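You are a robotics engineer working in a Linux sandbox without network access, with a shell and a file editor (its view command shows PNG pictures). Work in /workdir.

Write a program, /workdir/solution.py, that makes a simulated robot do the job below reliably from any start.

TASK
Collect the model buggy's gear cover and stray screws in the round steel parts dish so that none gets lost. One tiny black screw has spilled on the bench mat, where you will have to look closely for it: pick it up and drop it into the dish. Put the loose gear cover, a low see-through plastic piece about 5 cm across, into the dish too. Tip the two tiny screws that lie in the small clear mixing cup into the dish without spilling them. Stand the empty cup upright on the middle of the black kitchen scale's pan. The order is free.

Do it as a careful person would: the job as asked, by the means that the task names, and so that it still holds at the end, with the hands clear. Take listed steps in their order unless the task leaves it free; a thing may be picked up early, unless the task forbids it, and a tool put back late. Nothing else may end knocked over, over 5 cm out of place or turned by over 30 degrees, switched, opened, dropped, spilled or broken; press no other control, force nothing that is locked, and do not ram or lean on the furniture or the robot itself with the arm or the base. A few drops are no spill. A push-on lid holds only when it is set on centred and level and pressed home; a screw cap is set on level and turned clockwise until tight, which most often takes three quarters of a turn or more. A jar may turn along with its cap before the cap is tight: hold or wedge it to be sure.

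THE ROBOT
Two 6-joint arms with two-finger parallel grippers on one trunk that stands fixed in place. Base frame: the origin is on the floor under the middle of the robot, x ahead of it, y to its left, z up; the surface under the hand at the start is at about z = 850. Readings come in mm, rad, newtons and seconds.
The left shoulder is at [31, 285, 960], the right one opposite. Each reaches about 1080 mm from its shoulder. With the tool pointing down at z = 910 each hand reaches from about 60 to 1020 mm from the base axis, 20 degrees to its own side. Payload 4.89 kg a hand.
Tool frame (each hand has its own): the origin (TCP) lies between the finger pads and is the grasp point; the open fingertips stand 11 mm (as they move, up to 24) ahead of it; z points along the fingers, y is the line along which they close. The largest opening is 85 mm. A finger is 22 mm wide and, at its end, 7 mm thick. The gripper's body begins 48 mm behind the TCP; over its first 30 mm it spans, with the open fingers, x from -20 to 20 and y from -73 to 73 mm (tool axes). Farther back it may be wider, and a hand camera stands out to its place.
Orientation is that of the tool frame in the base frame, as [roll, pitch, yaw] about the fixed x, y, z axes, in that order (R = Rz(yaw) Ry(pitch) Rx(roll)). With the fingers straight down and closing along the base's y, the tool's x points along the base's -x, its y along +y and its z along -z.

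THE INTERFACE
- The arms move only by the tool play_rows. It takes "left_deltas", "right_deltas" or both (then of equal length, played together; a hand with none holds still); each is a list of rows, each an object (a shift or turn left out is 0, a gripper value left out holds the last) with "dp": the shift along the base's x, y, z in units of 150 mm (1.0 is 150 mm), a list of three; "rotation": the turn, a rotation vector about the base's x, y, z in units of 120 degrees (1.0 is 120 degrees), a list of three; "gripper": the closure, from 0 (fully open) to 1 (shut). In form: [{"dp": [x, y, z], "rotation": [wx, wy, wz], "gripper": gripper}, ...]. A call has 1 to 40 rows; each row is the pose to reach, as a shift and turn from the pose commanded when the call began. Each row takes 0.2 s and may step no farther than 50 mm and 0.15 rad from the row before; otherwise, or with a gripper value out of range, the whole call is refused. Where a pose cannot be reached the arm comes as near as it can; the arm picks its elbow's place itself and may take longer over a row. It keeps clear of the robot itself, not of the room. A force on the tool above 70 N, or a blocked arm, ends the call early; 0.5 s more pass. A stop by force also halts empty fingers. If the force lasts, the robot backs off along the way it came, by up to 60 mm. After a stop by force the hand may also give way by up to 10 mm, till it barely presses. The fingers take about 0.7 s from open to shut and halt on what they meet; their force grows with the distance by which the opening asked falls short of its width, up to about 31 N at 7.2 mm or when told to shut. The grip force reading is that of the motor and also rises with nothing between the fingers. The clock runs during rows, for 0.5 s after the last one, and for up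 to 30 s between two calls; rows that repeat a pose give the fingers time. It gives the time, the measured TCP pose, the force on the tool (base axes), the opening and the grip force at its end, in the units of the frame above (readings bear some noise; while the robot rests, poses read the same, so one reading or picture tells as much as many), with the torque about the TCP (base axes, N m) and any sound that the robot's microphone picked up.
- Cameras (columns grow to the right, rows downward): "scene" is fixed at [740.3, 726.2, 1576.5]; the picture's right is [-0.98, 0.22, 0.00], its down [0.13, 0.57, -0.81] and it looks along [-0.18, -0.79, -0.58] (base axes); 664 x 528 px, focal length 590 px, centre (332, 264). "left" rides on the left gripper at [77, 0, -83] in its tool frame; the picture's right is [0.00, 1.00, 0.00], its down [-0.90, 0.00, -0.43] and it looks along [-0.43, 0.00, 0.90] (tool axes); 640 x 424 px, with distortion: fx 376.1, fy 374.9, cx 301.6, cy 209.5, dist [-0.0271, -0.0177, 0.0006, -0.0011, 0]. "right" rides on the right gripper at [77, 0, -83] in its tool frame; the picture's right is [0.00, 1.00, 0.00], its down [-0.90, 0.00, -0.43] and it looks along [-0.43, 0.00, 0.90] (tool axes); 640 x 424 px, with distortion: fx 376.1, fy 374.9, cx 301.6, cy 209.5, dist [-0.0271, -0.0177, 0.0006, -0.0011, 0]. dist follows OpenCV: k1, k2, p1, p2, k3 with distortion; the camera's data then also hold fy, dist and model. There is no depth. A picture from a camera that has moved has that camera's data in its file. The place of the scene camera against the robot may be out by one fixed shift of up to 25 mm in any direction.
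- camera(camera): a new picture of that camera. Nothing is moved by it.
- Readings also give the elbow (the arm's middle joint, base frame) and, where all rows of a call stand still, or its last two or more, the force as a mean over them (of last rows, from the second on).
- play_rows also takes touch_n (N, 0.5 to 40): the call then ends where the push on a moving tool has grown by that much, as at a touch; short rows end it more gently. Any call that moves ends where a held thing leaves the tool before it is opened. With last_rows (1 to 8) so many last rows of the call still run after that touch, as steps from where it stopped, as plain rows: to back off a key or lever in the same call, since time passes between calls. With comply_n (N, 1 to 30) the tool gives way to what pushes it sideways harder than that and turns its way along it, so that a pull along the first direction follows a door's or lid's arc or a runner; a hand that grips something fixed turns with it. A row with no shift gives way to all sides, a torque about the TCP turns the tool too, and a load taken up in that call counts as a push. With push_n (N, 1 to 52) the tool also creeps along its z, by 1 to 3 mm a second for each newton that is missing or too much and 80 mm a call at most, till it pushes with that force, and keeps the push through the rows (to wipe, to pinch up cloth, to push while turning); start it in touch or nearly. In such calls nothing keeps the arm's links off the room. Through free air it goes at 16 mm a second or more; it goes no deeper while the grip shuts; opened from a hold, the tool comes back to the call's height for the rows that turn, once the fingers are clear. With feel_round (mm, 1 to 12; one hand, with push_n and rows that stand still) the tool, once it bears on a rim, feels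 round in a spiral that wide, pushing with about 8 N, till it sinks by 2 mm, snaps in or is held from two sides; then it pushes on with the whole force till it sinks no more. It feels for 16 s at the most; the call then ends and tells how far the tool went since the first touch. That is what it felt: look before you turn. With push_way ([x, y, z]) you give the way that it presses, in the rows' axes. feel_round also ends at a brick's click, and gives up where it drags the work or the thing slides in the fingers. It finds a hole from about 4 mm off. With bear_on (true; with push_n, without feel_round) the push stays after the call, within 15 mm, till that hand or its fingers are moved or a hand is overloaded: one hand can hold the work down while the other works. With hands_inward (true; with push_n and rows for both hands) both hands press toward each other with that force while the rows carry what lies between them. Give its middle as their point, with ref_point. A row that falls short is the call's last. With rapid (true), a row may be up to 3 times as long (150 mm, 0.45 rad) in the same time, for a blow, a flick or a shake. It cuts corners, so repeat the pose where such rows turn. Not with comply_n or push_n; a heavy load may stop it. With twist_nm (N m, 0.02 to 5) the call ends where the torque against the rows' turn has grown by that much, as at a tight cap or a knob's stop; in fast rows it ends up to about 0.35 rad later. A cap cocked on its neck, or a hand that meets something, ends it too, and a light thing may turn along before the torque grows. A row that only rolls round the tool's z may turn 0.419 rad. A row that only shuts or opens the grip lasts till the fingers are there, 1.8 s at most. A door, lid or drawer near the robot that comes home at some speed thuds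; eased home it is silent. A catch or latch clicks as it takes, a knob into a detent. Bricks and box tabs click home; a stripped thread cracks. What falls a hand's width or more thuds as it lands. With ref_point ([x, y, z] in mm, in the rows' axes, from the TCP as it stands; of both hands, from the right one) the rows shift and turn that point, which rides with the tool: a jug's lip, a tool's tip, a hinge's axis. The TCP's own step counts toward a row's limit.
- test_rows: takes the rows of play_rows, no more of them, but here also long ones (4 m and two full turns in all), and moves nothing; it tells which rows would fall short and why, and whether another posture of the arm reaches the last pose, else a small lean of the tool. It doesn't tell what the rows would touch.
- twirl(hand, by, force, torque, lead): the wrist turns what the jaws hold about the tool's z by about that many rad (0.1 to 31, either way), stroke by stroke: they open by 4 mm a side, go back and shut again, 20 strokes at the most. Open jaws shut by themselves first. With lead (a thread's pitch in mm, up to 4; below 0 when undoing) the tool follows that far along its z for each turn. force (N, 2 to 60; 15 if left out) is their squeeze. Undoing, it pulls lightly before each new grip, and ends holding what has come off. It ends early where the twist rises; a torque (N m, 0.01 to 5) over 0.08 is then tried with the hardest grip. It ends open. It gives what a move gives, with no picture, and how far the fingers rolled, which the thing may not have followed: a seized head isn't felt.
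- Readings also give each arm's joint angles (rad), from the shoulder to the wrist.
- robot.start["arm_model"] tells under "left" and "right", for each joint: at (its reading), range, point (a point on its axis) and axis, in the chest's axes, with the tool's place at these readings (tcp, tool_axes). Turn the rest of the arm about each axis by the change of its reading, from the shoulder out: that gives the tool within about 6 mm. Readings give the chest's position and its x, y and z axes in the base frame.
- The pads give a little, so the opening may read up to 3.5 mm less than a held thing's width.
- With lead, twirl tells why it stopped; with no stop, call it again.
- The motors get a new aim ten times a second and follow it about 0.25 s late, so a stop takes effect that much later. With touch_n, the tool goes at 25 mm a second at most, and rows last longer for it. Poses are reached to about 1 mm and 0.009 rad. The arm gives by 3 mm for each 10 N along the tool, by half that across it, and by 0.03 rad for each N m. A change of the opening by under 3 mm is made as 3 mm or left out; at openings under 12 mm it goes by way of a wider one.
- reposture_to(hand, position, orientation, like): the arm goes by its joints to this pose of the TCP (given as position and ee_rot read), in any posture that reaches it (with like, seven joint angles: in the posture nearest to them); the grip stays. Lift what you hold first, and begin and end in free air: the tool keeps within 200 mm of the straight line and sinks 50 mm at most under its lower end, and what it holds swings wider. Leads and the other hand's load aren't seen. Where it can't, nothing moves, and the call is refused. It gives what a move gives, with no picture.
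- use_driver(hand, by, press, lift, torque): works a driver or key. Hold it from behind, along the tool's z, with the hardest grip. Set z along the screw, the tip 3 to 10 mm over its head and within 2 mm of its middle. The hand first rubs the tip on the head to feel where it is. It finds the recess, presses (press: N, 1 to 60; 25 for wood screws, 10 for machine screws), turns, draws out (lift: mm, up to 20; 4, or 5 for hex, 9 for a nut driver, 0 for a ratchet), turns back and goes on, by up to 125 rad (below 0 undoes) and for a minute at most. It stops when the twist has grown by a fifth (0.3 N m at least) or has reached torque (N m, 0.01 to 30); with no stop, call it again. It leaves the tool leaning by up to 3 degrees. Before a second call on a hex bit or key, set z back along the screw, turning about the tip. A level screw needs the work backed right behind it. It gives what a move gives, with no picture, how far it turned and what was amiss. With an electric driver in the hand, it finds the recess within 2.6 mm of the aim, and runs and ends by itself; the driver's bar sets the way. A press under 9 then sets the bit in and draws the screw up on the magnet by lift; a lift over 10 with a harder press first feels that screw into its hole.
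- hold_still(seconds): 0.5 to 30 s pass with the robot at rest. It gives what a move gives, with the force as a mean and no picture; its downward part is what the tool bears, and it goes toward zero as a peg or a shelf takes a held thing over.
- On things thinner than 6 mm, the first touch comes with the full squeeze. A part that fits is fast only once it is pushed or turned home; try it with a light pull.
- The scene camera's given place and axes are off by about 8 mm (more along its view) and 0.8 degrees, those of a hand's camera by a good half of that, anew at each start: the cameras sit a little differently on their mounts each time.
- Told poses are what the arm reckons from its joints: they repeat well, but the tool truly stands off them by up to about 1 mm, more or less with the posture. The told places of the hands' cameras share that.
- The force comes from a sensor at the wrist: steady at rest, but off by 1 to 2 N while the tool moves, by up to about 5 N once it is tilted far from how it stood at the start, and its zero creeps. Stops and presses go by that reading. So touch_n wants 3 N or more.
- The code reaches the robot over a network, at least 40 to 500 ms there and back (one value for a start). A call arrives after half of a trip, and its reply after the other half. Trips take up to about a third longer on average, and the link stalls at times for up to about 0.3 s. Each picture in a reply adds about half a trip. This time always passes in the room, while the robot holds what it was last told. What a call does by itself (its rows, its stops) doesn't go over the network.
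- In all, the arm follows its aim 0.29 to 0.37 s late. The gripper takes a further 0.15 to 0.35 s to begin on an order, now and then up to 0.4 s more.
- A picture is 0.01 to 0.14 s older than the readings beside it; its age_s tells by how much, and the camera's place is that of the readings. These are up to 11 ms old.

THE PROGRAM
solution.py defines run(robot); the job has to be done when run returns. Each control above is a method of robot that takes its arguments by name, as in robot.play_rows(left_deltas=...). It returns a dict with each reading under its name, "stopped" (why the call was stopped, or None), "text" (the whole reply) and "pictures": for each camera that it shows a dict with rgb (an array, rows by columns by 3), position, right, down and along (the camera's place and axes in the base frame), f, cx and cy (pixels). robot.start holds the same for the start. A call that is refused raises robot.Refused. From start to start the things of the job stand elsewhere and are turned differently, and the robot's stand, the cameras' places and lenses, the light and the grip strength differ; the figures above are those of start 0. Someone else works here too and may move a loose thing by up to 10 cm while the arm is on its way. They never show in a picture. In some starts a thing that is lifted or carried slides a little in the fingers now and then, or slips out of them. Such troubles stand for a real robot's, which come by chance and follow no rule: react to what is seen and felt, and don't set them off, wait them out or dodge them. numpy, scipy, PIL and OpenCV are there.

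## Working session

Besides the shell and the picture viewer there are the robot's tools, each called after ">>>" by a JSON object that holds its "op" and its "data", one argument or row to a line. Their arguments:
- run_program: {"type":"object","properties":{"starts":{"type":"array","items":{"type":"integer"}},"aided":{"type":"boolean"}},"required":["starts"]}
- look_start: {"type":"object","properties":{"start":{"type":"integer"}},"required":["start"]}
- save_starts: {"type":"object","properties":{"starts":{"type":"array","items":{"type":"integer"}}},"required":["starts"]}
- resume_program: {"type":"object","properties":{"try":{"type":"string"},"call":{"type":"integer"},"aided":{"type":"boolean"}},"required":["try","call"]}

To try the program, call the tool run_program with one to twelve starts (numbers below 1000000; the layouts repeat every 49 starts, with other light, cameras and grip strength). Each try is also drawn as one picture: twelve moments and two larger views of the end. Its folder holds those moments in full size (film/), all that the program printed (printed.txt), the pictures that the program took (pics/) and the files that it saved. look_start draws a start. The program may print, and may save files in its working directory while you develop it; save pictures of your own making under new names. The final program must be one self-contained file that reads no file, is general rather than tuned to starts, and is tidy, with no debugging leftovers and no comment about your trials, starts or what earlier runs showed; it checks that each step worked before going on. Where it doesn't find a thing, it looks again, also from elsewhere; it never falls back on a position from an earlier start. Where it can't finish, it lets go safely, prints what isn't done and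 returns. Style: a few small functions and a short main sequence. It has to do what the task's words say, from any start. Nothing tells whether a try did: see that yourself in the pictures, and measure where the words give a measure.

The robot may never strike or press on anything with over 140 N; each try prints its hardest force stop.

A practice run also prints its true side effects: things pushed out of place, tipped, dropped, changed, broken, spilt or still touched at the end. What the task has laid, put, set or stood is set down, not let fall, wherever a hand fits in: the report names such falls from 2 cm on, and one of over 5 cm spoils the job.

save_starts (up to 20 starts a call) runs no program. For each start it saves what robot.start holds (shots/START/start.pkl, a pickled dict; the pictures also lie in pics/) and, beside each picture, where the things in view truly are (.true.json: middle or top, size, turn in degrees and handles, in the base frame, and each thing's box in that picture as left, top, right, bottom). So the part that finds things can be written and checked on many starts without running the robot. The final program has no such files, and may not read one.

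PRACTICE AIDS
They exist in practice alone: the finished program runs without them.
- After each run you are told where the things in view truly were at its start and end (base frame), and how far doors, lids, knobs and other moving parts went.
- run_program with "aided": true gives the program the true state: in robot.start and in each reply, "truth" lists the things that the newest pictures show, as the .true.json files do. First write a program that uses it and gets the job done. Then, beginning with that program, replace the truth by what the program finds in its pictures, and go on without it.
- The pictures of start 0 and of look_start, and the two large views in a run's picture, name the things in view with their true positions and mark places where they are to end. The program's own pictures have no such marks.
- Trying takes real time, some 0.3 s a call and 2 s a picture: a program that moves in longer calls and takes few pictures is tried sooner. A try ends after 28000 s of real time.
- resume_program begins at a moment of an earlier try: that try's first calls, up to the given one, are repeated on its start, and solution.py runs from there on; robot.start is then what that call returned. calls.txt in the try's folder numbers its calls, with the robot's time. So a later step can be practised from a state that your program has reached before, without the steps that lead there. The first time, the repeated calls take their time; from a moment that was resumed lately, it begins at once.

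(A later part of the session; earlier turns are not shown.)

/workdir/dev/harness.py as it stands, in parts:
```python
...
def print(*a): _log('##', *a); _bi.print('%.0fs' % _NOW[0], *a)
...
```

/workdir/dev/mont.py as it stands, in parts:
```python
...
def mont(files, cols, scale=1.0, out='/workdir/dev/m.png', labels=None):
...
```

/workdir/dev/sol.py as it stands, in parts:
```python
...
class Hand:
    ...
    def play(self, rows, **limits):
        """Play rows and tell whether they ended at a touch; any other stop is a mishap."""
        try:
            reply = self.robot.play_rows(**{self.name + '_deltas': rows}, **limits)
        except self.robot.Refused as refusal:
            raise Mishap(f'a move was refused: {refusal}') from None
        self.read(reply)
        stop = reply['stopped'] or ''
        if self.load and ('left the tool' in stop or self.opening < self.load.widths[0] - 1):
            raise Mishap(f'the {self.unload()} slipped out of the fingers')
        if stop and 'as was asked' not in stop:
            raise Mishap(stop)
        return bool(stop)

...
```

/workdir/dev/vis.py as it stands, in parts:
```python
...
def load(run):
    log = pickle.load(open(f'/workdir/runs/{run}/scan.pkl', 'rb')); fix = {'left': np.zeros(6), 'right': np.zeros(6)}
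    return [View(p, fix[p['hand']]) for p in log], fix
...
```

View /workdir/dev/m.png

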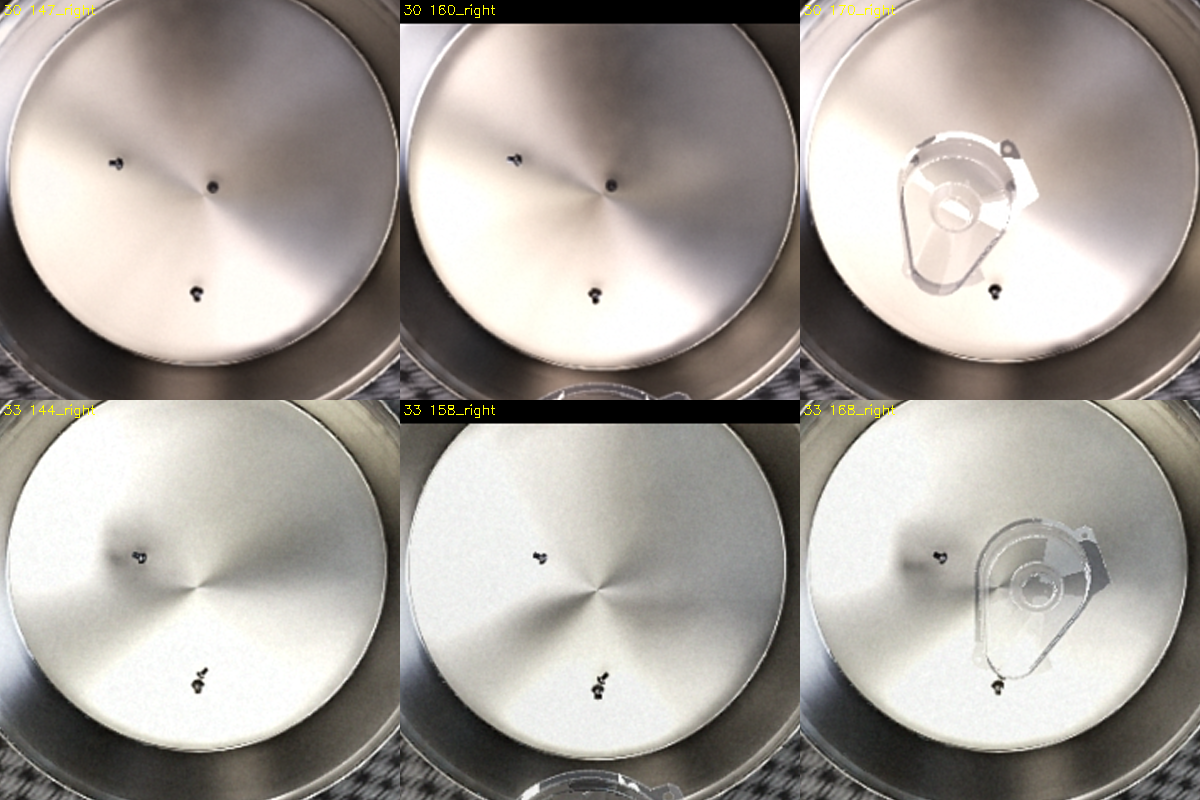

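```bash
cd /workdir; cat dev/mk.sh; cat dev/harness.py 2>/dev/null || ls dev; cat dev/x_far.py; cat dev/far_sum.py; cat dev/t40.py; cat dev/t45.py
```

```text
#!/bin/sh
cd /workdir; cat dev/sol.py dev/harness.py > solution.py; python3 -c "import ast;ast.parse(open('solution.py').read())" && echo built


# ======== development harness
import pickle as _pk, traceback as _tb, builtins as _bi
np.set_printoptions(precision=1, suppress=True, linewidth=200)
_LOG, _PICS, _T, _NOW = [], [], {}, [0.0]
_NAMES = {'dish': 'steel parts dish', 'cup': 'mixing cup', 'cover': 'clear gear cover', 'scale': 'kitchen scale', 'screw': 'motor screw'}
def _log(*a): _LOG.append('%6.1f p%d ' % (_NOW[0], len(_PICS)) + ' '.join(str(x) for x in a))
def print(*a): _log('##', *a); _bi.print('%.0fs' % _NOW[0], *a)
def _err(name, p):
    t = _T.get(_NAMES[name]); return None if t is None or p is None else np.round(np.asarray(p[:2]) - t['centre'][:2], 1)
class _Robot:
    def __init__(s, r): s.r, s.start, s.Refused = r, r.start, r.Refused; s.note(r.start)
    def note(s, rep):
        for t in rep.get('truth') or []: _T[t['name']] = t
        _NOW[0] = rep.get('time_s', _NOW[0])
        if rep.get('stopped') and 'as was asked' not in rep['stopped']: _log('STOP', rep['stopped'], rep['left_position'], rep['right_position'])
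        for k in rep:
            if 'sound' in k or 'heard' in k: _log('SOUND', rep[k])
        s.last = rep; return rep
    def __getattr__(s, n): return lambda **k: s.note(getattr(s.r, n)(**k))
def _wrap(owner, name, after):
    f = owner[name] if isinstance(owner, dict) else getattr(owner, name)
    def g(*a, **k):
        r = f(*a, **k); after(r, *a, **k); return r
    g.__name__ = name
    owner.__setitem__(name, g) if isinstance(owner, dict) else setattr(owner, name, g)
def _deg(p): return np.r_[p[:3], np.degrees(p[3:])].round()
_G = globals()
_wrap(Hand, 'look', lambda v, h: _PICS.append(dict(pic=v.picture, mount=h.mount, opening=h.opening, bulk=h.bulk, hand=h.name, pose=h.pose, truth=h.robot.last.get('truth'))))
_wrap(Hand, 'move', lambda r, h, *w, **k: (r or np.linalg.norm(w[-1][:3]-h.pose[:3]) > 2) and _log('touch' if r else 'short', _deg(w[-1]), _deg(h.pose)))
_wrap(Hand, 'set_opening', lambda r, h, o: o < 40 and _log('grip', o, h.opening))
_wrap(_G, 'calibrate', lambda r, v: _log('mount', v[0].mount))
_wrap(_G, 'find', lambda r, n, v, al: _log('find', n, len(v), r, 'score %.2f' % max((s*al).max() for s, _ in THINGS[n][0](v)), 'err', _err(n, r)))
_TOP = [0]
_wrap(_G, 'peaks', lambda r, sc, p, l, a: _TOP.__setitem__(0, np.sort(sc[(sc == ndi.maximum_filter(sc, a))])[::-1][:3].round(3).tolist()))
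_wrap(_G, 'screws_on_mat', lambda r, v, p, l, e=(): _log('specks', len(v), 'diff' if e else np.min(l), *r[:3], np.round(_TOP[0], 1), 'err', _err('screw', r[0] if r else None)))
_wrap(_G, 'screws_on_floor', lambda r, v, c, rad, h, l: _log('floor', rad, *[p - c[:2] for p in r], ['%.2f' % t for t in _TOP[0]]))
_wrap(_G, 'cup_lie', lambda r, v, p, f: _log('cup lie', 'floor', f, '%.2f' % r[0], r[1], round(np.degrees(r[2])), 'err', _err('cup', r[1]), 'true', {k: _T.get('mixing cup', {}).get(k) for k in ('tilt', 'yaw')}))
_wrap(_G, 'cover_in_dish', lambda r, v, p: _log('cover in dish', r))
_wrap(_G, 'grip_pose', lambda r, b, h, n, p, *a, **k: _log('grip pose', n.name, h.name, _deg(r), 'turn', round(np.degrees(r[3]-h.outward(p))), [round(clearance(r, gripper_hull(n.wide), b.heights(s, without=[n.name]))) for s in (4, 10, 18, 28)]))
_wrap(Bench, 'detour', lambda r, b, s, g: _log('detour', s[:2], r[:2], g[:2]))
_run = run
def run(robot):
    try: _run(_Robot(robot))
    except Exception: _bi.print(_tb.format_exc())
    finally:
        _bi.print('end %.0fs %d pics' % (_NOW[0], len(_PICS)))
        open('log.txt', 'w').write('\n'.join(_LOG) + '\n'); _pk.dump(_PICS, open('views.pkl', 'wb'))
_wrap(_G, 'cover_lie', lambda r, v, p: _log('cover lie', r, 'err', _err('cover', r), 'angle err', 'clear gear cover' in _T and round((np.degrees(r[2]) - _T['clear gear cover']['yaw'] - 47 + 180) % 360 - 180)))

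def _exp(robot):
    rng = np.random.default_rng(3)
    bench = Bench(robot); bench.survey()
    home = spot = screws_on_mat(bench.surveys[-1], FINE_CHART, 0.7)[0]
    hand = hand_to_fetch(bench, SCREW, np.r_[spot, 0]); base = SCREW
    for n in range(30):
        screw = seek_screw(bench, hand, spot, FAINT)
        t = dict(_T['motor screw'])
        if screw is None: _log('not seen', t['centre'], t['tilt']); screw = np.array(t['centre'][:2])
        x = 9
        _G['SCREW'] = g = base._replace(point=(x, 0, 24.3))
        pose = grip_pose(bench, hand, g, np.r_[screw, hand.outward(screw) + rng.uniform(-.7, .7)])
        tx = ((np.r_[t['centre'][:2], MAT + 1] - pose[:3]) @ tool_axes(*pose[3:]))[0]
        tag = 'x %.1f true %.1f lean %d yaw %4d tilt %3d' % (x, tx, np.degrees(pose[4]), (t['yaw'] - np.degrees(pose[3]) + 180) % 360 - 180, t['tilt'])
        spot = screw
        try:
            pick_up(bench, hand, g, pose); w = hand.opening
            hand.move(hand.pose + 60 * UP); hand.move(hand.pose + [-60, 0, 0, .5, 0]); 
            _log(tag, 'ok', w, hand.opening)
            p = aimed(hand, np.r_[home, MAT + 7], g.point, hand.outward(home) + rng.uniform(-.5, .5))
            hand.move(p + 20 * UP); hand.move(p); spot = home; let_go(hand)
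        except Mishap as m:
            _log(tag, 'FAIL', hand.opening, str(m)[-45:]); 
            if hand.load is None and 'screw' in bench.places: spot = bench.places.pop('screw')[:2]
            recover(bench)
_run = _exp
def _exp2(robot):
    if robot.start['left_position'][0] and abs(_T['steel parts dish']['centre'][0] - 570) < 5: return _exp(robot)
    bench = Bench(robot); bench.survey(); home = bench.places['cup'].copy()
    attempt(bench, empty_cup); hand = bench.hand_for(bench.places['dish'])
    for k in range(2):
        spot, floor = (bench.places['cup'].copy(), 18) if k else (home, 0)
        pick_up(bench, hand, CUP, grip_pose(bench, hand, CUP, bench.places['cup'], bench.floor('cup'), CUP_LEAN))
        pose = np.r_[spot[:2], MAT + floor + 38, hand.outward(spot) + hand.side * 0.6, CUP_LEAN - LYING]
        above = np.r_[pose[:2], pose[2] + 60, pose[3], CUP_LEAN]
        bench.hover(hand, above); hand.move(above); hand.move(np.r_[above[:4], pose[4]]); hand.move(pose, step=3, touch_n=3); let_go(hand)
        tilt = view_cup(bench, hand)[0]; bench.places['cup'][2] += np.pi; turn_cup(bench, hand, tilt)
        attempt(bench, empty_cup); t = _T['mixing cup']; print('after', k, t['centre'], t['tilt'])
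_run = _exp2
import re,numpy as np,glob,sys
R=[]
for f in [f for p in sys.argv[1:] for f in sorted(glob.glob(f'/workdir/runs/{p}_*/log.txt'))]:
    L=[l for l in open(f) if re.search(' true \S+ lean|not seen',l)]
    for l,nx in zip(L,L[1:]+['']):
        m=re.search(r'x (\S+) true (\S+) lean (\d+) yaw\s+(\S+) tilt\s+(\d+) (ok|FAIL) (\S+) (.*)',l)
        if m: R.append((f[14:26],float(m[1]),float(m[2]),int(m[3]),int(m[4]),int(m[5]),m[6]=='ok',float(m[7]),('slip' if 'slipped' in l else 'pop' if 'measured' in l else m[7])+'*'*('not seen' in nx)))
R=[r for r in R if r[3]>=9]
for x,s in sorted({(r[1],r[0]) for r in R}):
    q=[r for r in R if r[1]==x and r[0]==s]; print(x,s,sum(r[6] for r in q),len(q),'true-x %.1f sd %.1f'%(np.mean([r[2]-x for r in q]),np.std([r[2]-x for r in q])))
for a in np.arange(2,14):
    q=[r for r in R if a<=r[2]<a+1]; print(a,sum(r[6] for r in q),len(q),' '.join(f'{r[3]}:{r[8]}' for r in q if not r[6]),'| ok widths',sorted(r[7] for r in q if r[6])[:4])
import sys,pickle
for run in sys.argv[1:]:
    P=pickle.load(open(f'/workdir/runs/{run}/views.pkl','rb'))
    print(run)
    for i,p in enumerate(P):
        for t in p['truth'] or []:
            if t['name']=='motor screw' and i>=24 and i<36: print(i,{k:v for k,v in t.items() if k not in('name','box','boxes')})
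import sys,re,glob,pickle
import numpy as np
rows=[]
for d in sorted(glob.glob('/workdir/runs/0[12]*/log.txt')):
    L=open(d).read().split('\n')
    if not any('grip pose screw' in l for l in L): continue
    P=pickle.load(open(d.replace('log.txt','views.pkl'),'rb'))
    pose=None
    for i,l in enumerate(L):
        if 'grip pose screw' in l:
            pose=[float(x) for x in re.search(r'\[([^\]]*)\]',l).group(1).split()]; hand=l.split()[5]
        m=re.search(r' p(\d+) grip 0 ([\d.]+)',l)
        if m and pose:
            n=int(m.group(1)); tr=[t for t in (P[n-1]['truth'] or []) if t['name']=='motor screw']
            if not tr: continue
            t=tr[0]; nx=[t for p in P[n:n+2] for t in (p['truth'] or []) if t['name']=='motor screw']
            rel=(t['yaw']-pose[3]+180)%360-180
            moved=np.linalg.norm(np.array(nx[0]['centre'])-t['centre']) if nx else -1
            rows.append((rel,pose[4],float(m.group(2)),t['tilt'],d.split('/')[-2],round(moved),nx[0]['centre'][2] if nx else 0))
rows=[r for r in rows]
for lo,hi in ((0,1.5),(1.5,9),(9,40)):
    print('lean',lo,hi)
    for a in range(0,90,15):
        s=[r for r in rows if lo<=r[1]<hi and 60<r[3]<90 and a<=abs((r[0]+90)%180-90)<a+15+(a==75)]
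        print('  rel',a,' '.join('%.1f'%r[2]+('' if 1.3<r[2]<5.4 else '(%d)'%r[5]) for r in s))
print([r for r in rows if not 60<r[3]<90])
```

```bash
cd /workdir; sh dev/mk.sh
```

```text
built
```

>>> {"op": "run_program", "data": {
  "starts": [34],
  "aided": true
}}

```text
start 34: the program ran to its end; ended at 377 s after 188 calls; force stops 0; side effects: none; picture: runs/028_start34/film.png
truly, at the start (base frame, mm): steel parts dish middle [580.0, -423.0, 871.0], turned -138.0 degrees; clear gear cover middle [796.0, 30.0, 858.0], turned -39.0 degrees; mixing cup middle [548.0, 60.0, 878.0], turned -131.0 degrees; kitchen scale pan top [608.0, 190.0, 868.0], turned -90.0 degrees; kitchen scale tare button middle [504.0, 135.0, 869.0], slid to -0.0 (shut 0.0, open 2.0); kitchen scale middle [590.0, 190.0, 859.0], turned -90.0 degrees; front suspension arm middle [786.0, 214.0, 875.0], turned to -0.1 degrees (shut -2.0, open 11.0); front suspension arm middle [788.0, 137.0, 875.0], turned to -0.1 degrees (shut -2.0, open 11.0); ribbed front wheel middle [788.0, 248.0, 877.0], turned -3.0 degrees; steering knuckle middle [790.0, 109.0, 877.0], turned to -0.0 degrees (shut -25.0, open 25.0); ribbed front wheel middle [790.0, 100.0, 877.0], turned 0.0 degrees; steering bellcrank middle [814.0, 186.0, 872.0], turned to -0.0 degrees (shut -25.0, open 25.0); steering bellcrank middle [815.0, 166.0, 872.0], turned to -0.0 degrees (shut -25.0, open 25.0); drag link middle [829.0, 157.0, 879.0], slid to -0.0 (shut -6.0, open 6.0); battery pack middle [760.0, -310.0, 858.0], turned -102.0 degrees; servo horn middle [839.0, 165.0, 873.0], turned to -0.0 degrees (shut -30.0, open 30.0)
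truly, at the end (base frame, mm): steel parts dish middle [580.0, -423.0, 871.0], turned -138.0 degrees; clear gear cover middle [562.0, -435.0, 873.0], turned 148.0 degrees; mixing cup middle [612.0, 192.0, 896.0], turned -158.0 degrees; kitchen scale pan top [608.0, 190.0, 868.0], turned -90.0 degrees
truly, parts that move: kitchen scale tare button slides from 0 (shut) to 2 (open) mm: -0 at the start, -0 to -0 on the way, -0 at the end; front suspension arm turns from -2 (shut) to 11 (open) degrees: -0.1 at the start, -0.1 to -0.1 on the way, -0.1 at the end; front suspension arm turns from -2 (shut) to 11 (open) degrees: -0.1 at the start, -0.1 to -0.1 on the way, -0.1 at the end; steering knuckle turns from -25 (shut) to 25 (open) degrees: -0 at the start, -0 to -0 on the way, -0 at the end; steering bellcrank turns from -25 (shut) to 25 (open) degrees: -0 at the start, -0 to -0 on the way, -0 at the end; steering bellcrank turns from -25 (shut) to 25 (open) degrees: -0 at the start, -0 to -0 on the way, -0 at the end; drag link slides from -6 (shut) to 6 (open) mm: -0 at the start, -0 to -0 on the way, -0 at the end; servo horn turns from -30 (shut) to 30 (open) degrees: -0 at the start, -0 to -0 on the way, -0 at the end
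116s collect_screw: the fingers have no sound hold of the screw
294s collect_cover: the cover slipped out of the fingers
end 377s 48 pics
```

```bash
cd /workdir; sed -n 48,330p runs/027_start34/calls.txt | tr '\n' ';' | sed 's/play_rows/P/g; s/ s / /g; s/camera/CAM/g' | cut -c1-4500; echo; ls runs/027_start34/pics | grep json | sed -n 24,90p | tr '\n' ' '; grep -n "screw\|specks\|grip\|touch" runs/028_start34/log.txt | head -30
```

```text
48 60.6 P;49 60.7 CAM;50 62.9 P;51 63.1 CAM;52 98.1 P;53 99.2 P;54 99.4 CAM;55 101.7 P;56 102.8 P;57 103.0 CAM;58 106.2 P;59 108.7 P;60 110.3 P;61 112.6 P;62 113.7 P;63 115.9 P;64 118.2 P;65 120.0 P;66 122.3 P;67 124.8 P;68 125.9 P;69 126.0 CAM;70 128.4 P;71 129.5 P;72 129.7 CAM;73 132.6 P;74 135.1 P;75 136.6 P;76 139.0 P;77 140.1 P;78 142.0 P;79 144.1 P;80 145.9 P;81 148.2 P;82 151.3 P;83 152.4 P;84 152.6 CAM;85 154.9 P;86 156.0 P;87 156.1 CAM;88 160.3 P;89 162.7 P;90 164.4 P;91 166.7 P;92 167.8 P;93 169.6 P;94 171.6 P;95 173.3 P;96 176.2 P;97 179.6 P;98 180.7 P;99 180.8 CAM;100 183.4 P;101 184.5 P;102 184.7 CAM;103 187.1 P;104 189.5 P;105 191.0 P;106 193.2 P;107 194.3 P;108 196.2 P;109 198.6 P;110 200.3 P;111 202.7 P;112 204.8 P;113 205.9 P;114 206.1 CAM;115 208.4 P;116 209.5 P;117 209.6 CAM;118 212.8 P;119 215.1 P;120 216.6 P;121 219.0 P;122 220.3 P;123 222.6 P;124 224.7 P;125 226.5 P;126 228.8 P;127 231.4 P;128 232.6 P;129 232.7 CAM;130 235.0 P;131 242.0 P;132 244.1 P;133 244.2 CAM;134 246.2 P;135 246.3 CAM;136 248.3 P;137 248.4 CAM;138 250.3 P;139 250.4 CAM;140 252.8 P;141 252.9 CAM;142 254.8 P;143 254.9 CAM;144 256.7 P;145 256.8 CAM;146 258.0 P;147 258.2 CAM;148 259.8 P;149 259.9 CAM;150 261.3 P;151 261.5 CAM;152 263.1 P;153 263.2 CAM;154 265.4 P;155 265.6 CAM;156 273.1 P;157 275.2 P;158 275.4 CAM;159 277.4 P;160 277.6 CAM;161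 279.6 P;162 279.7 CAM;163 281.5 P;164 281.6 CAM;165 283.9 P;166 284.0 CAM;167 285.8 P;168 285.9 CAM;169 287.5 P;170 287.8 CAM;171 289.3 P;172 289.4 CAM;173 291.0 P;174 291.1 CAM;175 292.5 P;176 292.6 CAM;177 294.3 P;178 294.4 CAM;179 296.6 P;180 296.7 CAM;181 331.3 P;182 332.5 P;183 332.6 CAM;184 335.0 P;185 336.1 P;186 336.2 CAM;187 341.6 P;188 342.5 P;189 343.4 P;190 344.4 P;191 345.3 P;192 347.0 P;193 347.9 P;194 348.9 P;195 349.8 P;196 350.7 P;197 351.7 P;198 352.7 P;199 353.6 P;200 354.5 P;201 355.5 P;202 356.5 P;203 357.5 P;204 358.6 P;205 364.7 P;206 366.8 P;207 367.0 CAM;208 368.8 P;209 368.9 CAM;210 370.9 P;211 371.1 CAM;212 373.0 P;213 373.1 CAM;214 375.5 P;215 375.6 CAM;216 377.5 P;217 377.6 CAM;218 379.2 P;219 379.3 CAM;220 380.5 P;221 380.7 CAM;222 382.3 P;223 382.4 CAM;224 383.8 P;225 384.1 CAM;226 385.8 P;227 386.0 CAM;228 388.2 P;229 388.3 CAM;230 395.8 P;231 397.9 P;232 398.0 CAM;233 400.0 P;234 400.1 CAM;235 402.1 P;236 402.2 CAM;237 404.2 P;238 404.4 CAM;239 406.6 P;240 406.7 CAM;241 408.5 P;242 408.6 CAM;243 410.5 P;244 410.6 CAM;245 412.0 P;246 412.2 CAM;247 413.8 P;248 413.9 CAM;249 415.4 P;250 415.5 CAM;251 417.1 P;252 417.2 CAM;253 419.2 P;254 419.4 CAM;255 454.1 P;256 455.3 P;257 455.4 CAM;258 457.4 P;259 458.9 P;260 460.1 P;261 460.2 CAM;262 465.1 P;263 467.2 P;264 475.1 P;265 477.4 P;266 478.5 P;267 480.8 P;268 483.6 P;269 485.3 P;270 486.4 P;271 488.6 P;272 491.3 P;273 495.6 P;274 496.7 P;275 496.9 CAM;276 498.7 P;277 504.8 P;278 506.9 P;279 507.1 CAM;280 509.1 P;281 509.2 CAM;282 511.1 P;283 511.3 CAM;284 513.1 P;285 513.2 CAM;286 515.8 P;287 515.9 CAM;288 517.7 P;289 517.8 CAM;290 519.4 P;291 519.6 CAM;292 521.0 P;293 521.1 CAM;294 522.7 P;295 522.9 CAM;296 524.2 P;297 524.4 CAM;298 526.0 P;299 526.1 CAM;300 528.1 P;301 528.2 CAM;302 535.5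 P;303 537.6 P;304 537.8 CAM;305 539.8 P;306 539.9 CAM;307 541.7 P;308 541.8 CAM;309 544.5 P;310 544.6 CAM;311 546.8 P;312 547.0 CAM;313 549.6 P;314 549.8 CAM;315 551.6 P;316 551.7 CAM;317 552.9 P;318 553.0 CAM;319 554.6 P;320 554.7 CAM;321 556.1 P;322 556.2 CAM;323 557.8 P;324 558.0 CAM;325 560.0 P;326 560.1 CAM;327 592.3 P;328 593.5 P;329 593.6 CAM;330 596.4 P;

054_right.json 056_right.json 058_right.json 061_right.json 065_right.json 068_right.json 083_right.json 087_right.json 102_right.json 105_right.json 120_right.json 123_right.json 137_right.json 140_right.json 154_right.json 159_left.json 161_left.json 163_left.json 165_left.json 167_left.json 170_left.json 172_left.json 174_left.json 176_left.json 178_left.json 180_left.json 182_left.json 186_right.json 188_right.json 190_right.json 192_right.json 194_right.json 196_right.json 199_right.json 201_right.json 203_right.json 205_right.json 207_right.json 209_right.json 213_right.json 216_right.json 238_left.json 241_left.json 243_left.json 245_left.json 247_left.json 249_left.json 251_left.json 253_left.json 255_left.json 257_left.json 259_left.json 262_left.json 265_right.json 267_right.json 269_right.json 271_right.json 273_right.json 275_right.json 278_right.json 280_right.json 282_right.json 284_right.json 286_right.json 288_right.json 292_right.json 296_right.json 8:  63.5 p24 specks 24 0.7 [923. -47.] [893.  -7.] [ 774. -155.] [2.6 2.2 1.9] err None
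9:  99.8 p25 specks 1 2.9 [922.5 -47.5] [5.5 1.4 1.4] err [-0.5 -2.5]
10: 103.4 p26 specks 1 2.9 [922.5 -46. ] [5.1 1.5 1.2] err [-0.5 -1. ]
11: 103.4 p26 grip pose screw right [926. -46. 876.   3.  10.] turn -20 [1, 1, 1, -8]
12: 109.2 p26 grip 18 18.4
13: 113.0 p26 touch [926. -46. 870.   3.  10.] [926. -46. 877.   3.  10.]
14: 116.3 p26 grip 0 0.0
15: 116.3 p26 ## collect_screw: the fingers have no sound hold of the screw
16: 118.8 p26 grip 16.0 16.0
17: 127.9 p27 specks 1 1.25 [926.5 -46. ] [3.3 1.8 1.5] err [-0.5 -1. ]
18: 131.5 p28 specks 1 1.25 [927.5 -46.5] [4.  1.5 1.4] err [ 0.5 -1.5]
19: 131.5 p28 grip pose screw right [929. -44. 877.  63.  13.] turn 40 [1, 1, 1, -11]
20: 136.9 p28 grip 18 18.0
21: 140.8 p28 touch [929. -44. 871.  63.  13.] [929. -44. 878.  63.  13.]
22: 143.9 p28 grip 0 4.8
25: 160.4 p29 grip 20.8 20.7
30: 183.8 p33 grip pose cup right [547.  54. 889.  74.  50.] turn 30 [20, 20, 20, 8]
31: 194.8 p33 grip 37 43.5
34: 221.9 p34 grip pose cup right [606. 186. 907.  48.  50.] turn 0 [17, 17, 17, 17]
36: 234.4 p34 touch [606. 186. 891.  48.  50.] [607. 187. 893.  48.  50.]
44: 273.5 p40 grip pose cover right [ 578. -426.  888.   -1.    0.] turn 0 [-20, -20, -20, -20]
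45: 273.5 p40 grip pose cover right [797.  30. 874.  71.   0.] turn 40 [8, 8, 8, 8]
46: 288.2 p40 grip 25 47.9
53: 308.6 p42 grip pose cover right [ 578. -426.  888.   -1.    0.] turn 0 [-20, -20, -20, -20]
54: 308.6 p42 grip pose cover right [ 723. -240.  874.  -35.    0.] turn -50 [8, 8, 8, 6]
55: 321.8 p42 grip 25 35.4
58: 329.1 p43 grip pose cover right [ 568. -433.  889.   -1.    0.] turn 0 [-20, -20, -20, -20]
59: 338.1 p43 touch [ 568. -433.  873.   -1.    0.] [ 568. -433.  890.   -2.    0.]
```

View /workdir/runs/027_start34/film.png

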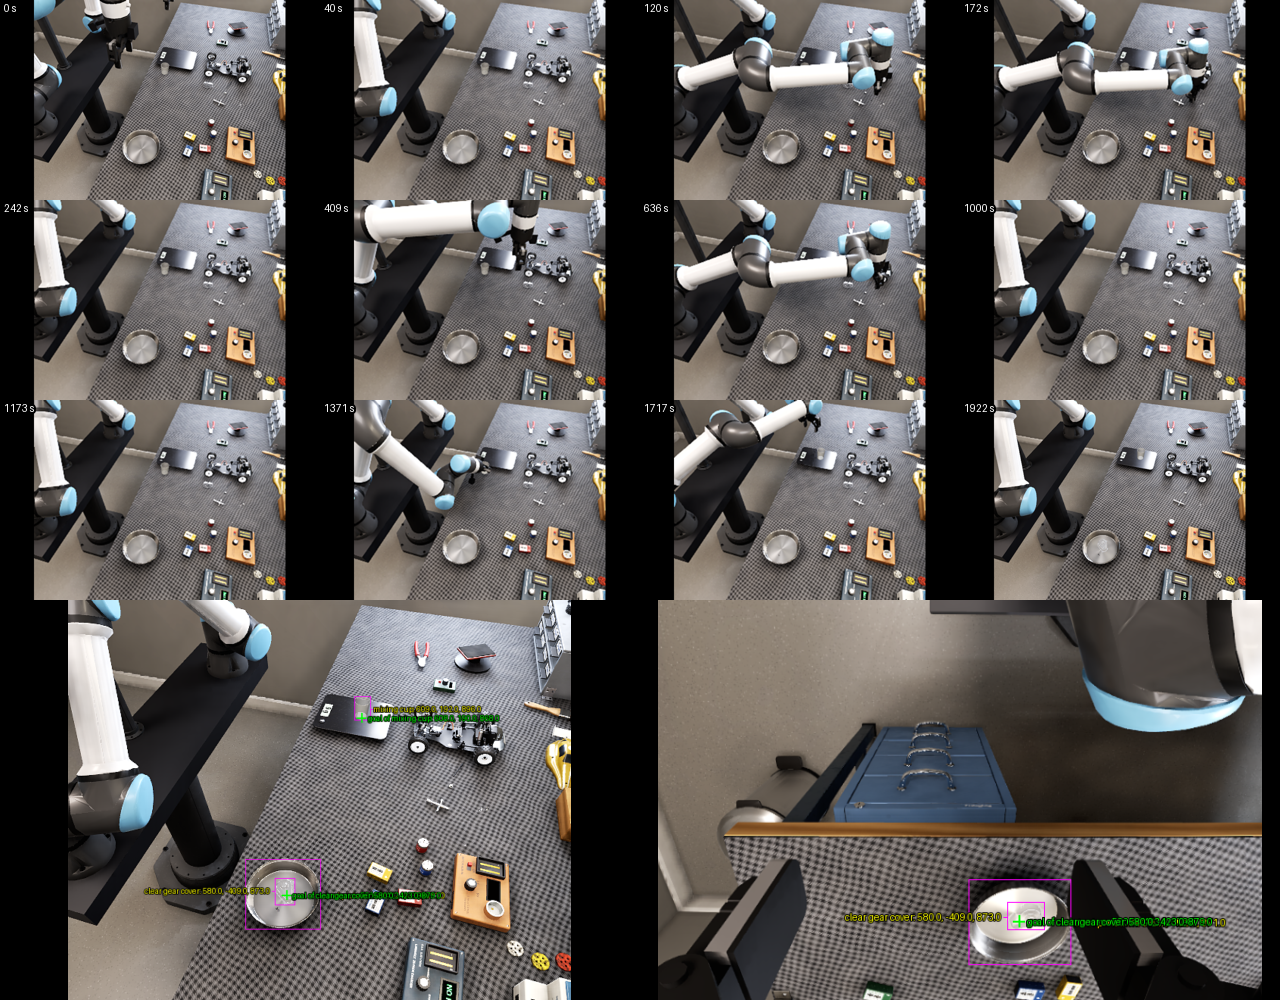

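```bash
cd /workdir; cat dev/mont.py; cat > dev/t50.py <<'E'
import sys,glob,json,cv2,numpy as np
sys.path.insert(0,'/workdir/dev')
from mont import mont
run=sys.argv[1]; c0=np.array([*map(float,sys.argv[2].split(',')),850]); H=float(sys.argv[3]); ims=[];lab=[]
for n in sys.argv[4:]:
    f=glob.glob(f'/workdir/runs/{run}/pics/{int(n):03d}_*.json')[0]; c=json.load(open(f)); A=np.array([c['right'],c['down'],c['along']])
    g=np.linspace(H,-H,300); P=np.dstack([c0[0]+g[:,None]+0*g,c0[1]+g[None]+0*g[:,None],np.full((300,300),850)])
    q=(P-c['position'])@A.T; u,v=q[...,0]/q[...,2]*c['f']+c['cx'],q[...,1]/q[...,2]*c['f']+c['cy']
    ims.append(cv2.remap(cv2.imread(f[:-4]+'png'),u.astype('f4'),v.astype('f4'),cv2.INTER_CUBIC))
    e=np.array(c['position']); d=A[2]-0.25*A[1]; hit=e+d*(850-e[2])/d[2]
    lab.append(f'{n} eye {e.round().astype(int).tolist()}')
mont(ims,4,1.0,labels=lab)
E
python3 dev/t50.py 027_start34 940,-45 60 65 68 83 87 102 105 120 123 137 140 154 213
```

```text
import sys, cv2, numpy as np
def mont(files, cols, scale=1.0, out='/workdir/dev/m.png', labels=None):
    ims=[]
    for i,f in enumerate(files):
        im=cv2.imread(f) if isinstance(f,str) else f.copy()
        if im.ndim==2: im=cv2.cvtColor(im,cv2.COLOR_GRAY2BGR)
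        if scale!=1: im=cv2.resize(im,None,fx=scale,fy=scale,interpolation=cv2.INTER_AREA if scale<1 else cv2.INTER_CUBIC)
        l=labels[i] if labels else (f[-34:] if isinstance(f,str) else '')
        cv2.putText(im,str(l),(3,14),0,0.45,(0,255,255),1)
        ims.append(im)
    h=max(i.shape[0] for i in ims); w=max(i.shape[1] for i in ims)
    rows=(len(ims)+cols-1)//cols
    M=np.zeros((rows*h,cols*w,3),np.uint8)
    for k,im in enumerate(ims):
        M[(k//cols)*h:(k//cols)*h+im.shape[0],(k%cols)*w:(k%cols)*w+im.shape[1]]=im
    cv2.imwrite(out,M)
if __name__=='__main__':
    mont(sys.argv[4:],int(sys.argv[2]),float(sys.argv[3]),sys.argv[1])
```

View /workdir/dev/m.png

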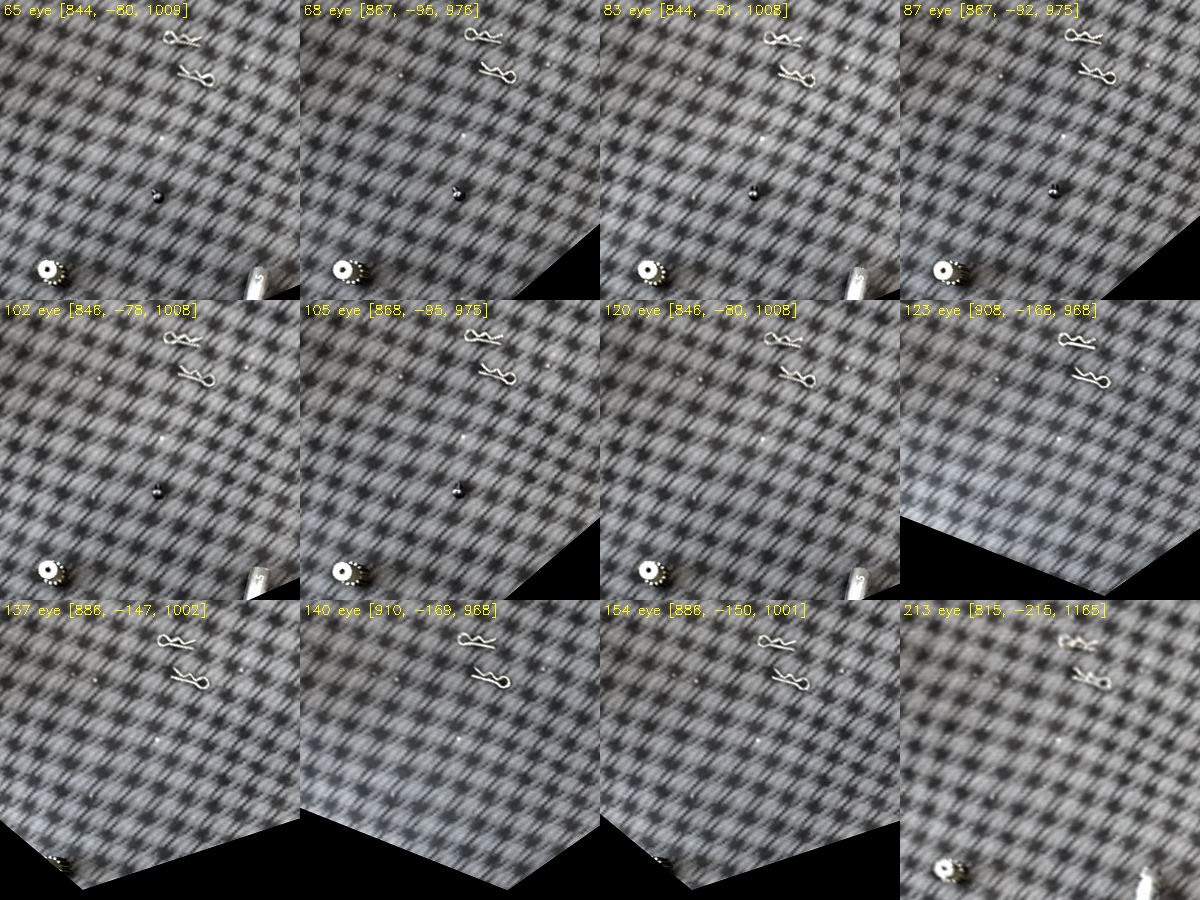

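```bash
cd /workdir; python3 dev/t50.py 027_start34 975,-115 60 65 105 120 123 137 140 154 213 216 292 296 ; cp dev/m.png dev/m1.png; cat > solution.py <<'E'
def run(robot):
    r = robot.start
    print(r['right_position'], r['right_ee_rot'], r['right_contact_force'], r['right_grip_width'], r['right_joint angles'], r['stopped'])
    print(r['text'][:900])
E
```

```text
(no output)
```

View /workdir/dev/m1.png

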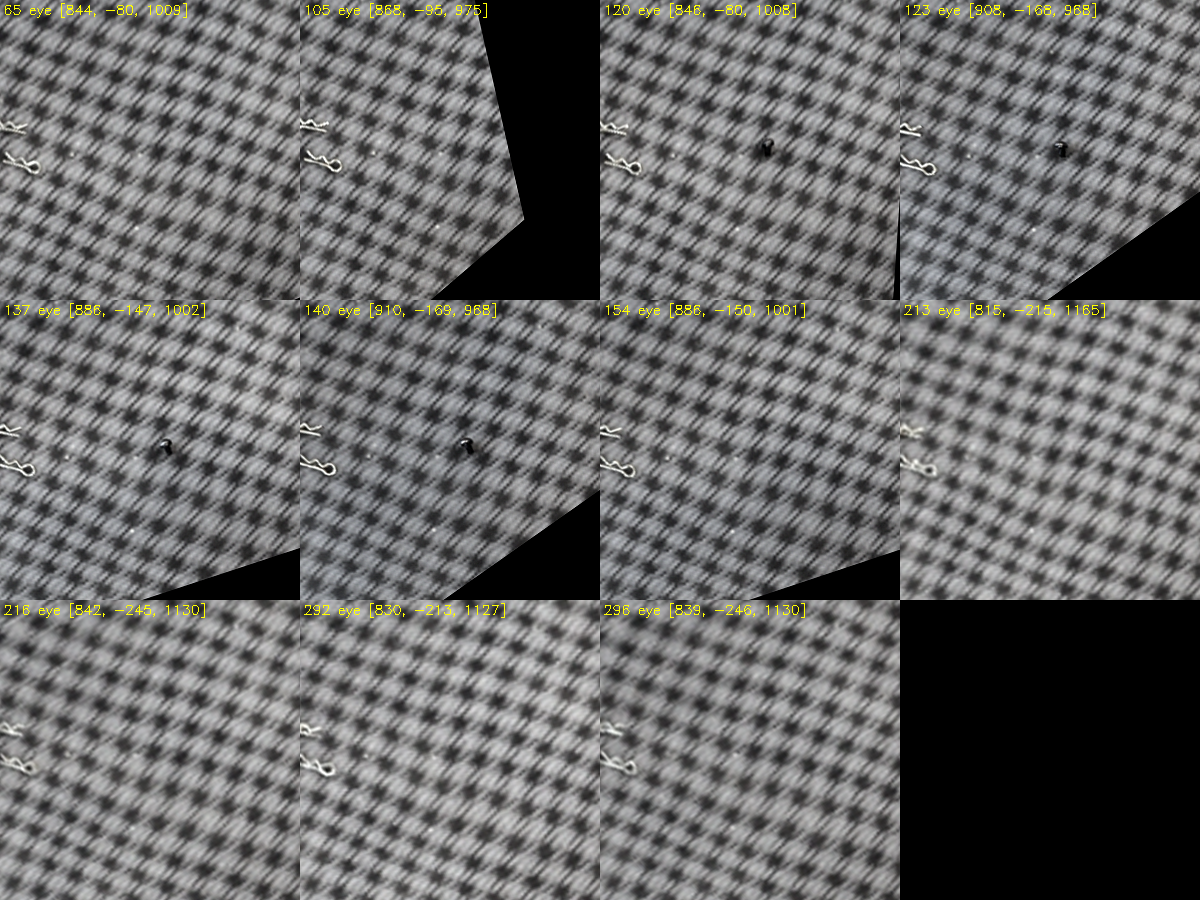

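>>> {"op": "resume_program", "data": {
  "try": "027_start34",
  "call": 93,
  "aided": true
}}

```text
start 34: the program ran to its end; ended at 170 s after 0 calls; force stops 1, the hardest at 70 N; side effects: none; picture: runs/029_start34/film.png
truly, at the start (base frame, mm): steel parts dish middle [580.0, -423.0, 871.0], turned -138.0 degrees; clear gear cover middle [796.0, 30.0, 858.0], turned -39.0 degrees; mixing cup middle [548.0, 60.0, 878.0], turned -131.0 degrees; kitchen scale pan top [608.0, 190.0, 868.0], turned -90.0 degrees; kitchen scale tare button middle [504.0, 135.0, 869.0], slid to -0.0 (shut 0.0, open 2.0); kitchen scale middle [590.0, 190.0, 859.0], turned -90.0 degrees; front suspension arm middle [786.0, 214.0, 875.0], turned to -0.1 degrees (shut -2.0, open 11.0); front suspension arm middle [788.0, 137.0, 875.0], turned to -0.1 degrees (shut -2.0, open 11.0); ribbed front wheel middle [788.0, 248.0, 877.0], turned -3.0 degrees; steering knuckle middle [790.0, 109.0, 877.0], turned to -0.0 degrees (shut -25.0, open 25.0); ribbed front wheel middle [790.0, 100.0, 877.0], turned 0.0 degrees; steering bellcrank middle [814.0, 186.0, 872.0], turned to -0.0 degrees (shut -25.0, open 25.0); steering bellcrank middle [815.0, 166.0, 872.0], turned to -0.0 degrees (shut -25.0, open 25.0); drag link middle [829.0, 157.0, 879.0], slid to -0.0 (shut -6.0, open 6.0); battery pack middle [760.0, -310.0, 858.0], turned -102.0 degrees; servo horn middle [839.0, 165.0, 873.0], turned to -0.0 degrees (shut -30.0, open 30.0)
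truly, at the end (base frame, mm): steel parts dish middle [580.0, -423.0, 871.0], turned -138.0 degrees; clear gear cover middle [796.0, 30.0, 858.0], turned -39.0 degrees; mixing cup middle [548.0, 60.0, 878.0], turned -131.0 degrees; kitchen scale pan top [608.0, 190.0, 868.0], turned -90.0 degrees; pinion gear middle [892.0, -6.0, 854.0], turned 110.0 degrees; body clip middle [985.0, -54.0, 850.0], turned 169.0 degrees; cross wrench middle [865.0, -79.0, 854.0], turned -104.0 degrees; antenna tube middle [907.0, 61.0, 852.0], turned -111.0 degrees; spiked rear wheel middle [967.0, 105.0, 880.0], turned 0.0 degrees; rear suspension arm middle [959.0, 133.0, 878.0], turned to -0.0 degrees (shut -2.0, open 11.0); brushed motor middle [840.0, -220.0, 866.0], turned -90.0 degrees; ribbed front wheel middle [790.0, 100.0, 877.0], turned 0.0 degrees; run-in stand switch middle [941.0, -248.0, 880.0], slid to 0.0 (shut 0.0, open 8.0); steering knuckle middle [790.0, 109.0, 877.0], turned to -0.0 degrees (shut -25.0, open 25.0); drag link middle [829.0, 157.0, 879.0], slid to -0.0 (shut -6.0, open 6.0); model buggy middle [895.0, 179.0, 893.0], turned -88.0 degrees
truly, parts that move: kitchen scale tare button slides from 0 (shut) to 2 (open) mm: -0 at the start, -0 to -0 on the way, -0 at the end; front suspension arm turns from -2 (shut) to 11 (open) degrees: -0.1 at the start, -0.1 to -0.1 on the way, -0.1 at the end; front suspension arm turns from -2 (shut) to 11 (open) degrees: -0.1 at the start, -0.1 to -0.1 on the way, -0.1 at the end; steering knuckle turns from -25 (shut) to 25 (open) degrees: -0 at the start, -0 to -0 on the way, -0 at the end; steering bellcrank turns from -25 (shut) to 25 (open) degrees: -0 at the start, -0 to -0 on the way, -0 at the end;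 steering bellcrank turns from -25 (shut) to 25 (open) degrees: -0 at the start, -0 to -0 on the way, -0 at the end; drag link slides from -6 (shut) to 6 (open) mm: -0 at the start, -0 to -0 on the way, -0 at the end; servo horn turns from -30 (shut) to 30 (open) degrees: -0 at the start, -0 to -0 on the way, -0 at the end
[925.6, -47.2, 877.1] [3.14, 0.229, 2.677] [1.2, -0.9, 1.1] 0.0 [0.304, 1.283, 0.0, 0.248, 1.698, 1.728, 0.754] stopped in row 3 (right hand): the force on the tool passed its limit at 70 N (the readings are from after the stop); the commanded pose is now the measured one
time_s: 169.6
left_position: [259.4, 540.2, 1200.7]
left_ee_rot: [-3.137, -0.002, -3.141]
left_contact_force: [0.3, 1.0, -0.7]
left_mean force: [0.38, -0.22, -0.52]
left_moment: [-0.13, 0.05, -0.01]
left_grip_width: 85.3
left_grip_force: 0.0
left_joint angles: [-1.154, -0.684, 0.0, 1.852, 1.162, 1.571, -1.154]
left_elbow: [-41.9, 171.0, 1288.9]
right_position: [925.6, -47.2, 877.1]
right_ee_rot: [3.14, 0.229, 2.677]
right_contact_force: [1.2, -0.9, 1.1]
right_mean force: [0.6, -0.95, 4.12]
right_moment: [0.15, 0.18, 0.02]
right_grip_width: 0.0
right_grip_force: 25.1
right_joint angles: [0.304, 1.283, 0.0, 0.248, 1.698, 1.728, 0.754]
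right_elbow: [447.1, -291.0, 1081.2]
right joints allow a turn about the tool's z of: [2.269, -3.665]
chest position: [-0.0, -0.0, 960.0]
chest axes: [[1.0, 0.0, 0.0001], [0.0, 1.0, 0.0], [-0.0001, 0.0, 1.0]]
stops so far: 1, the hardest at 70 N
stopped in ro
```

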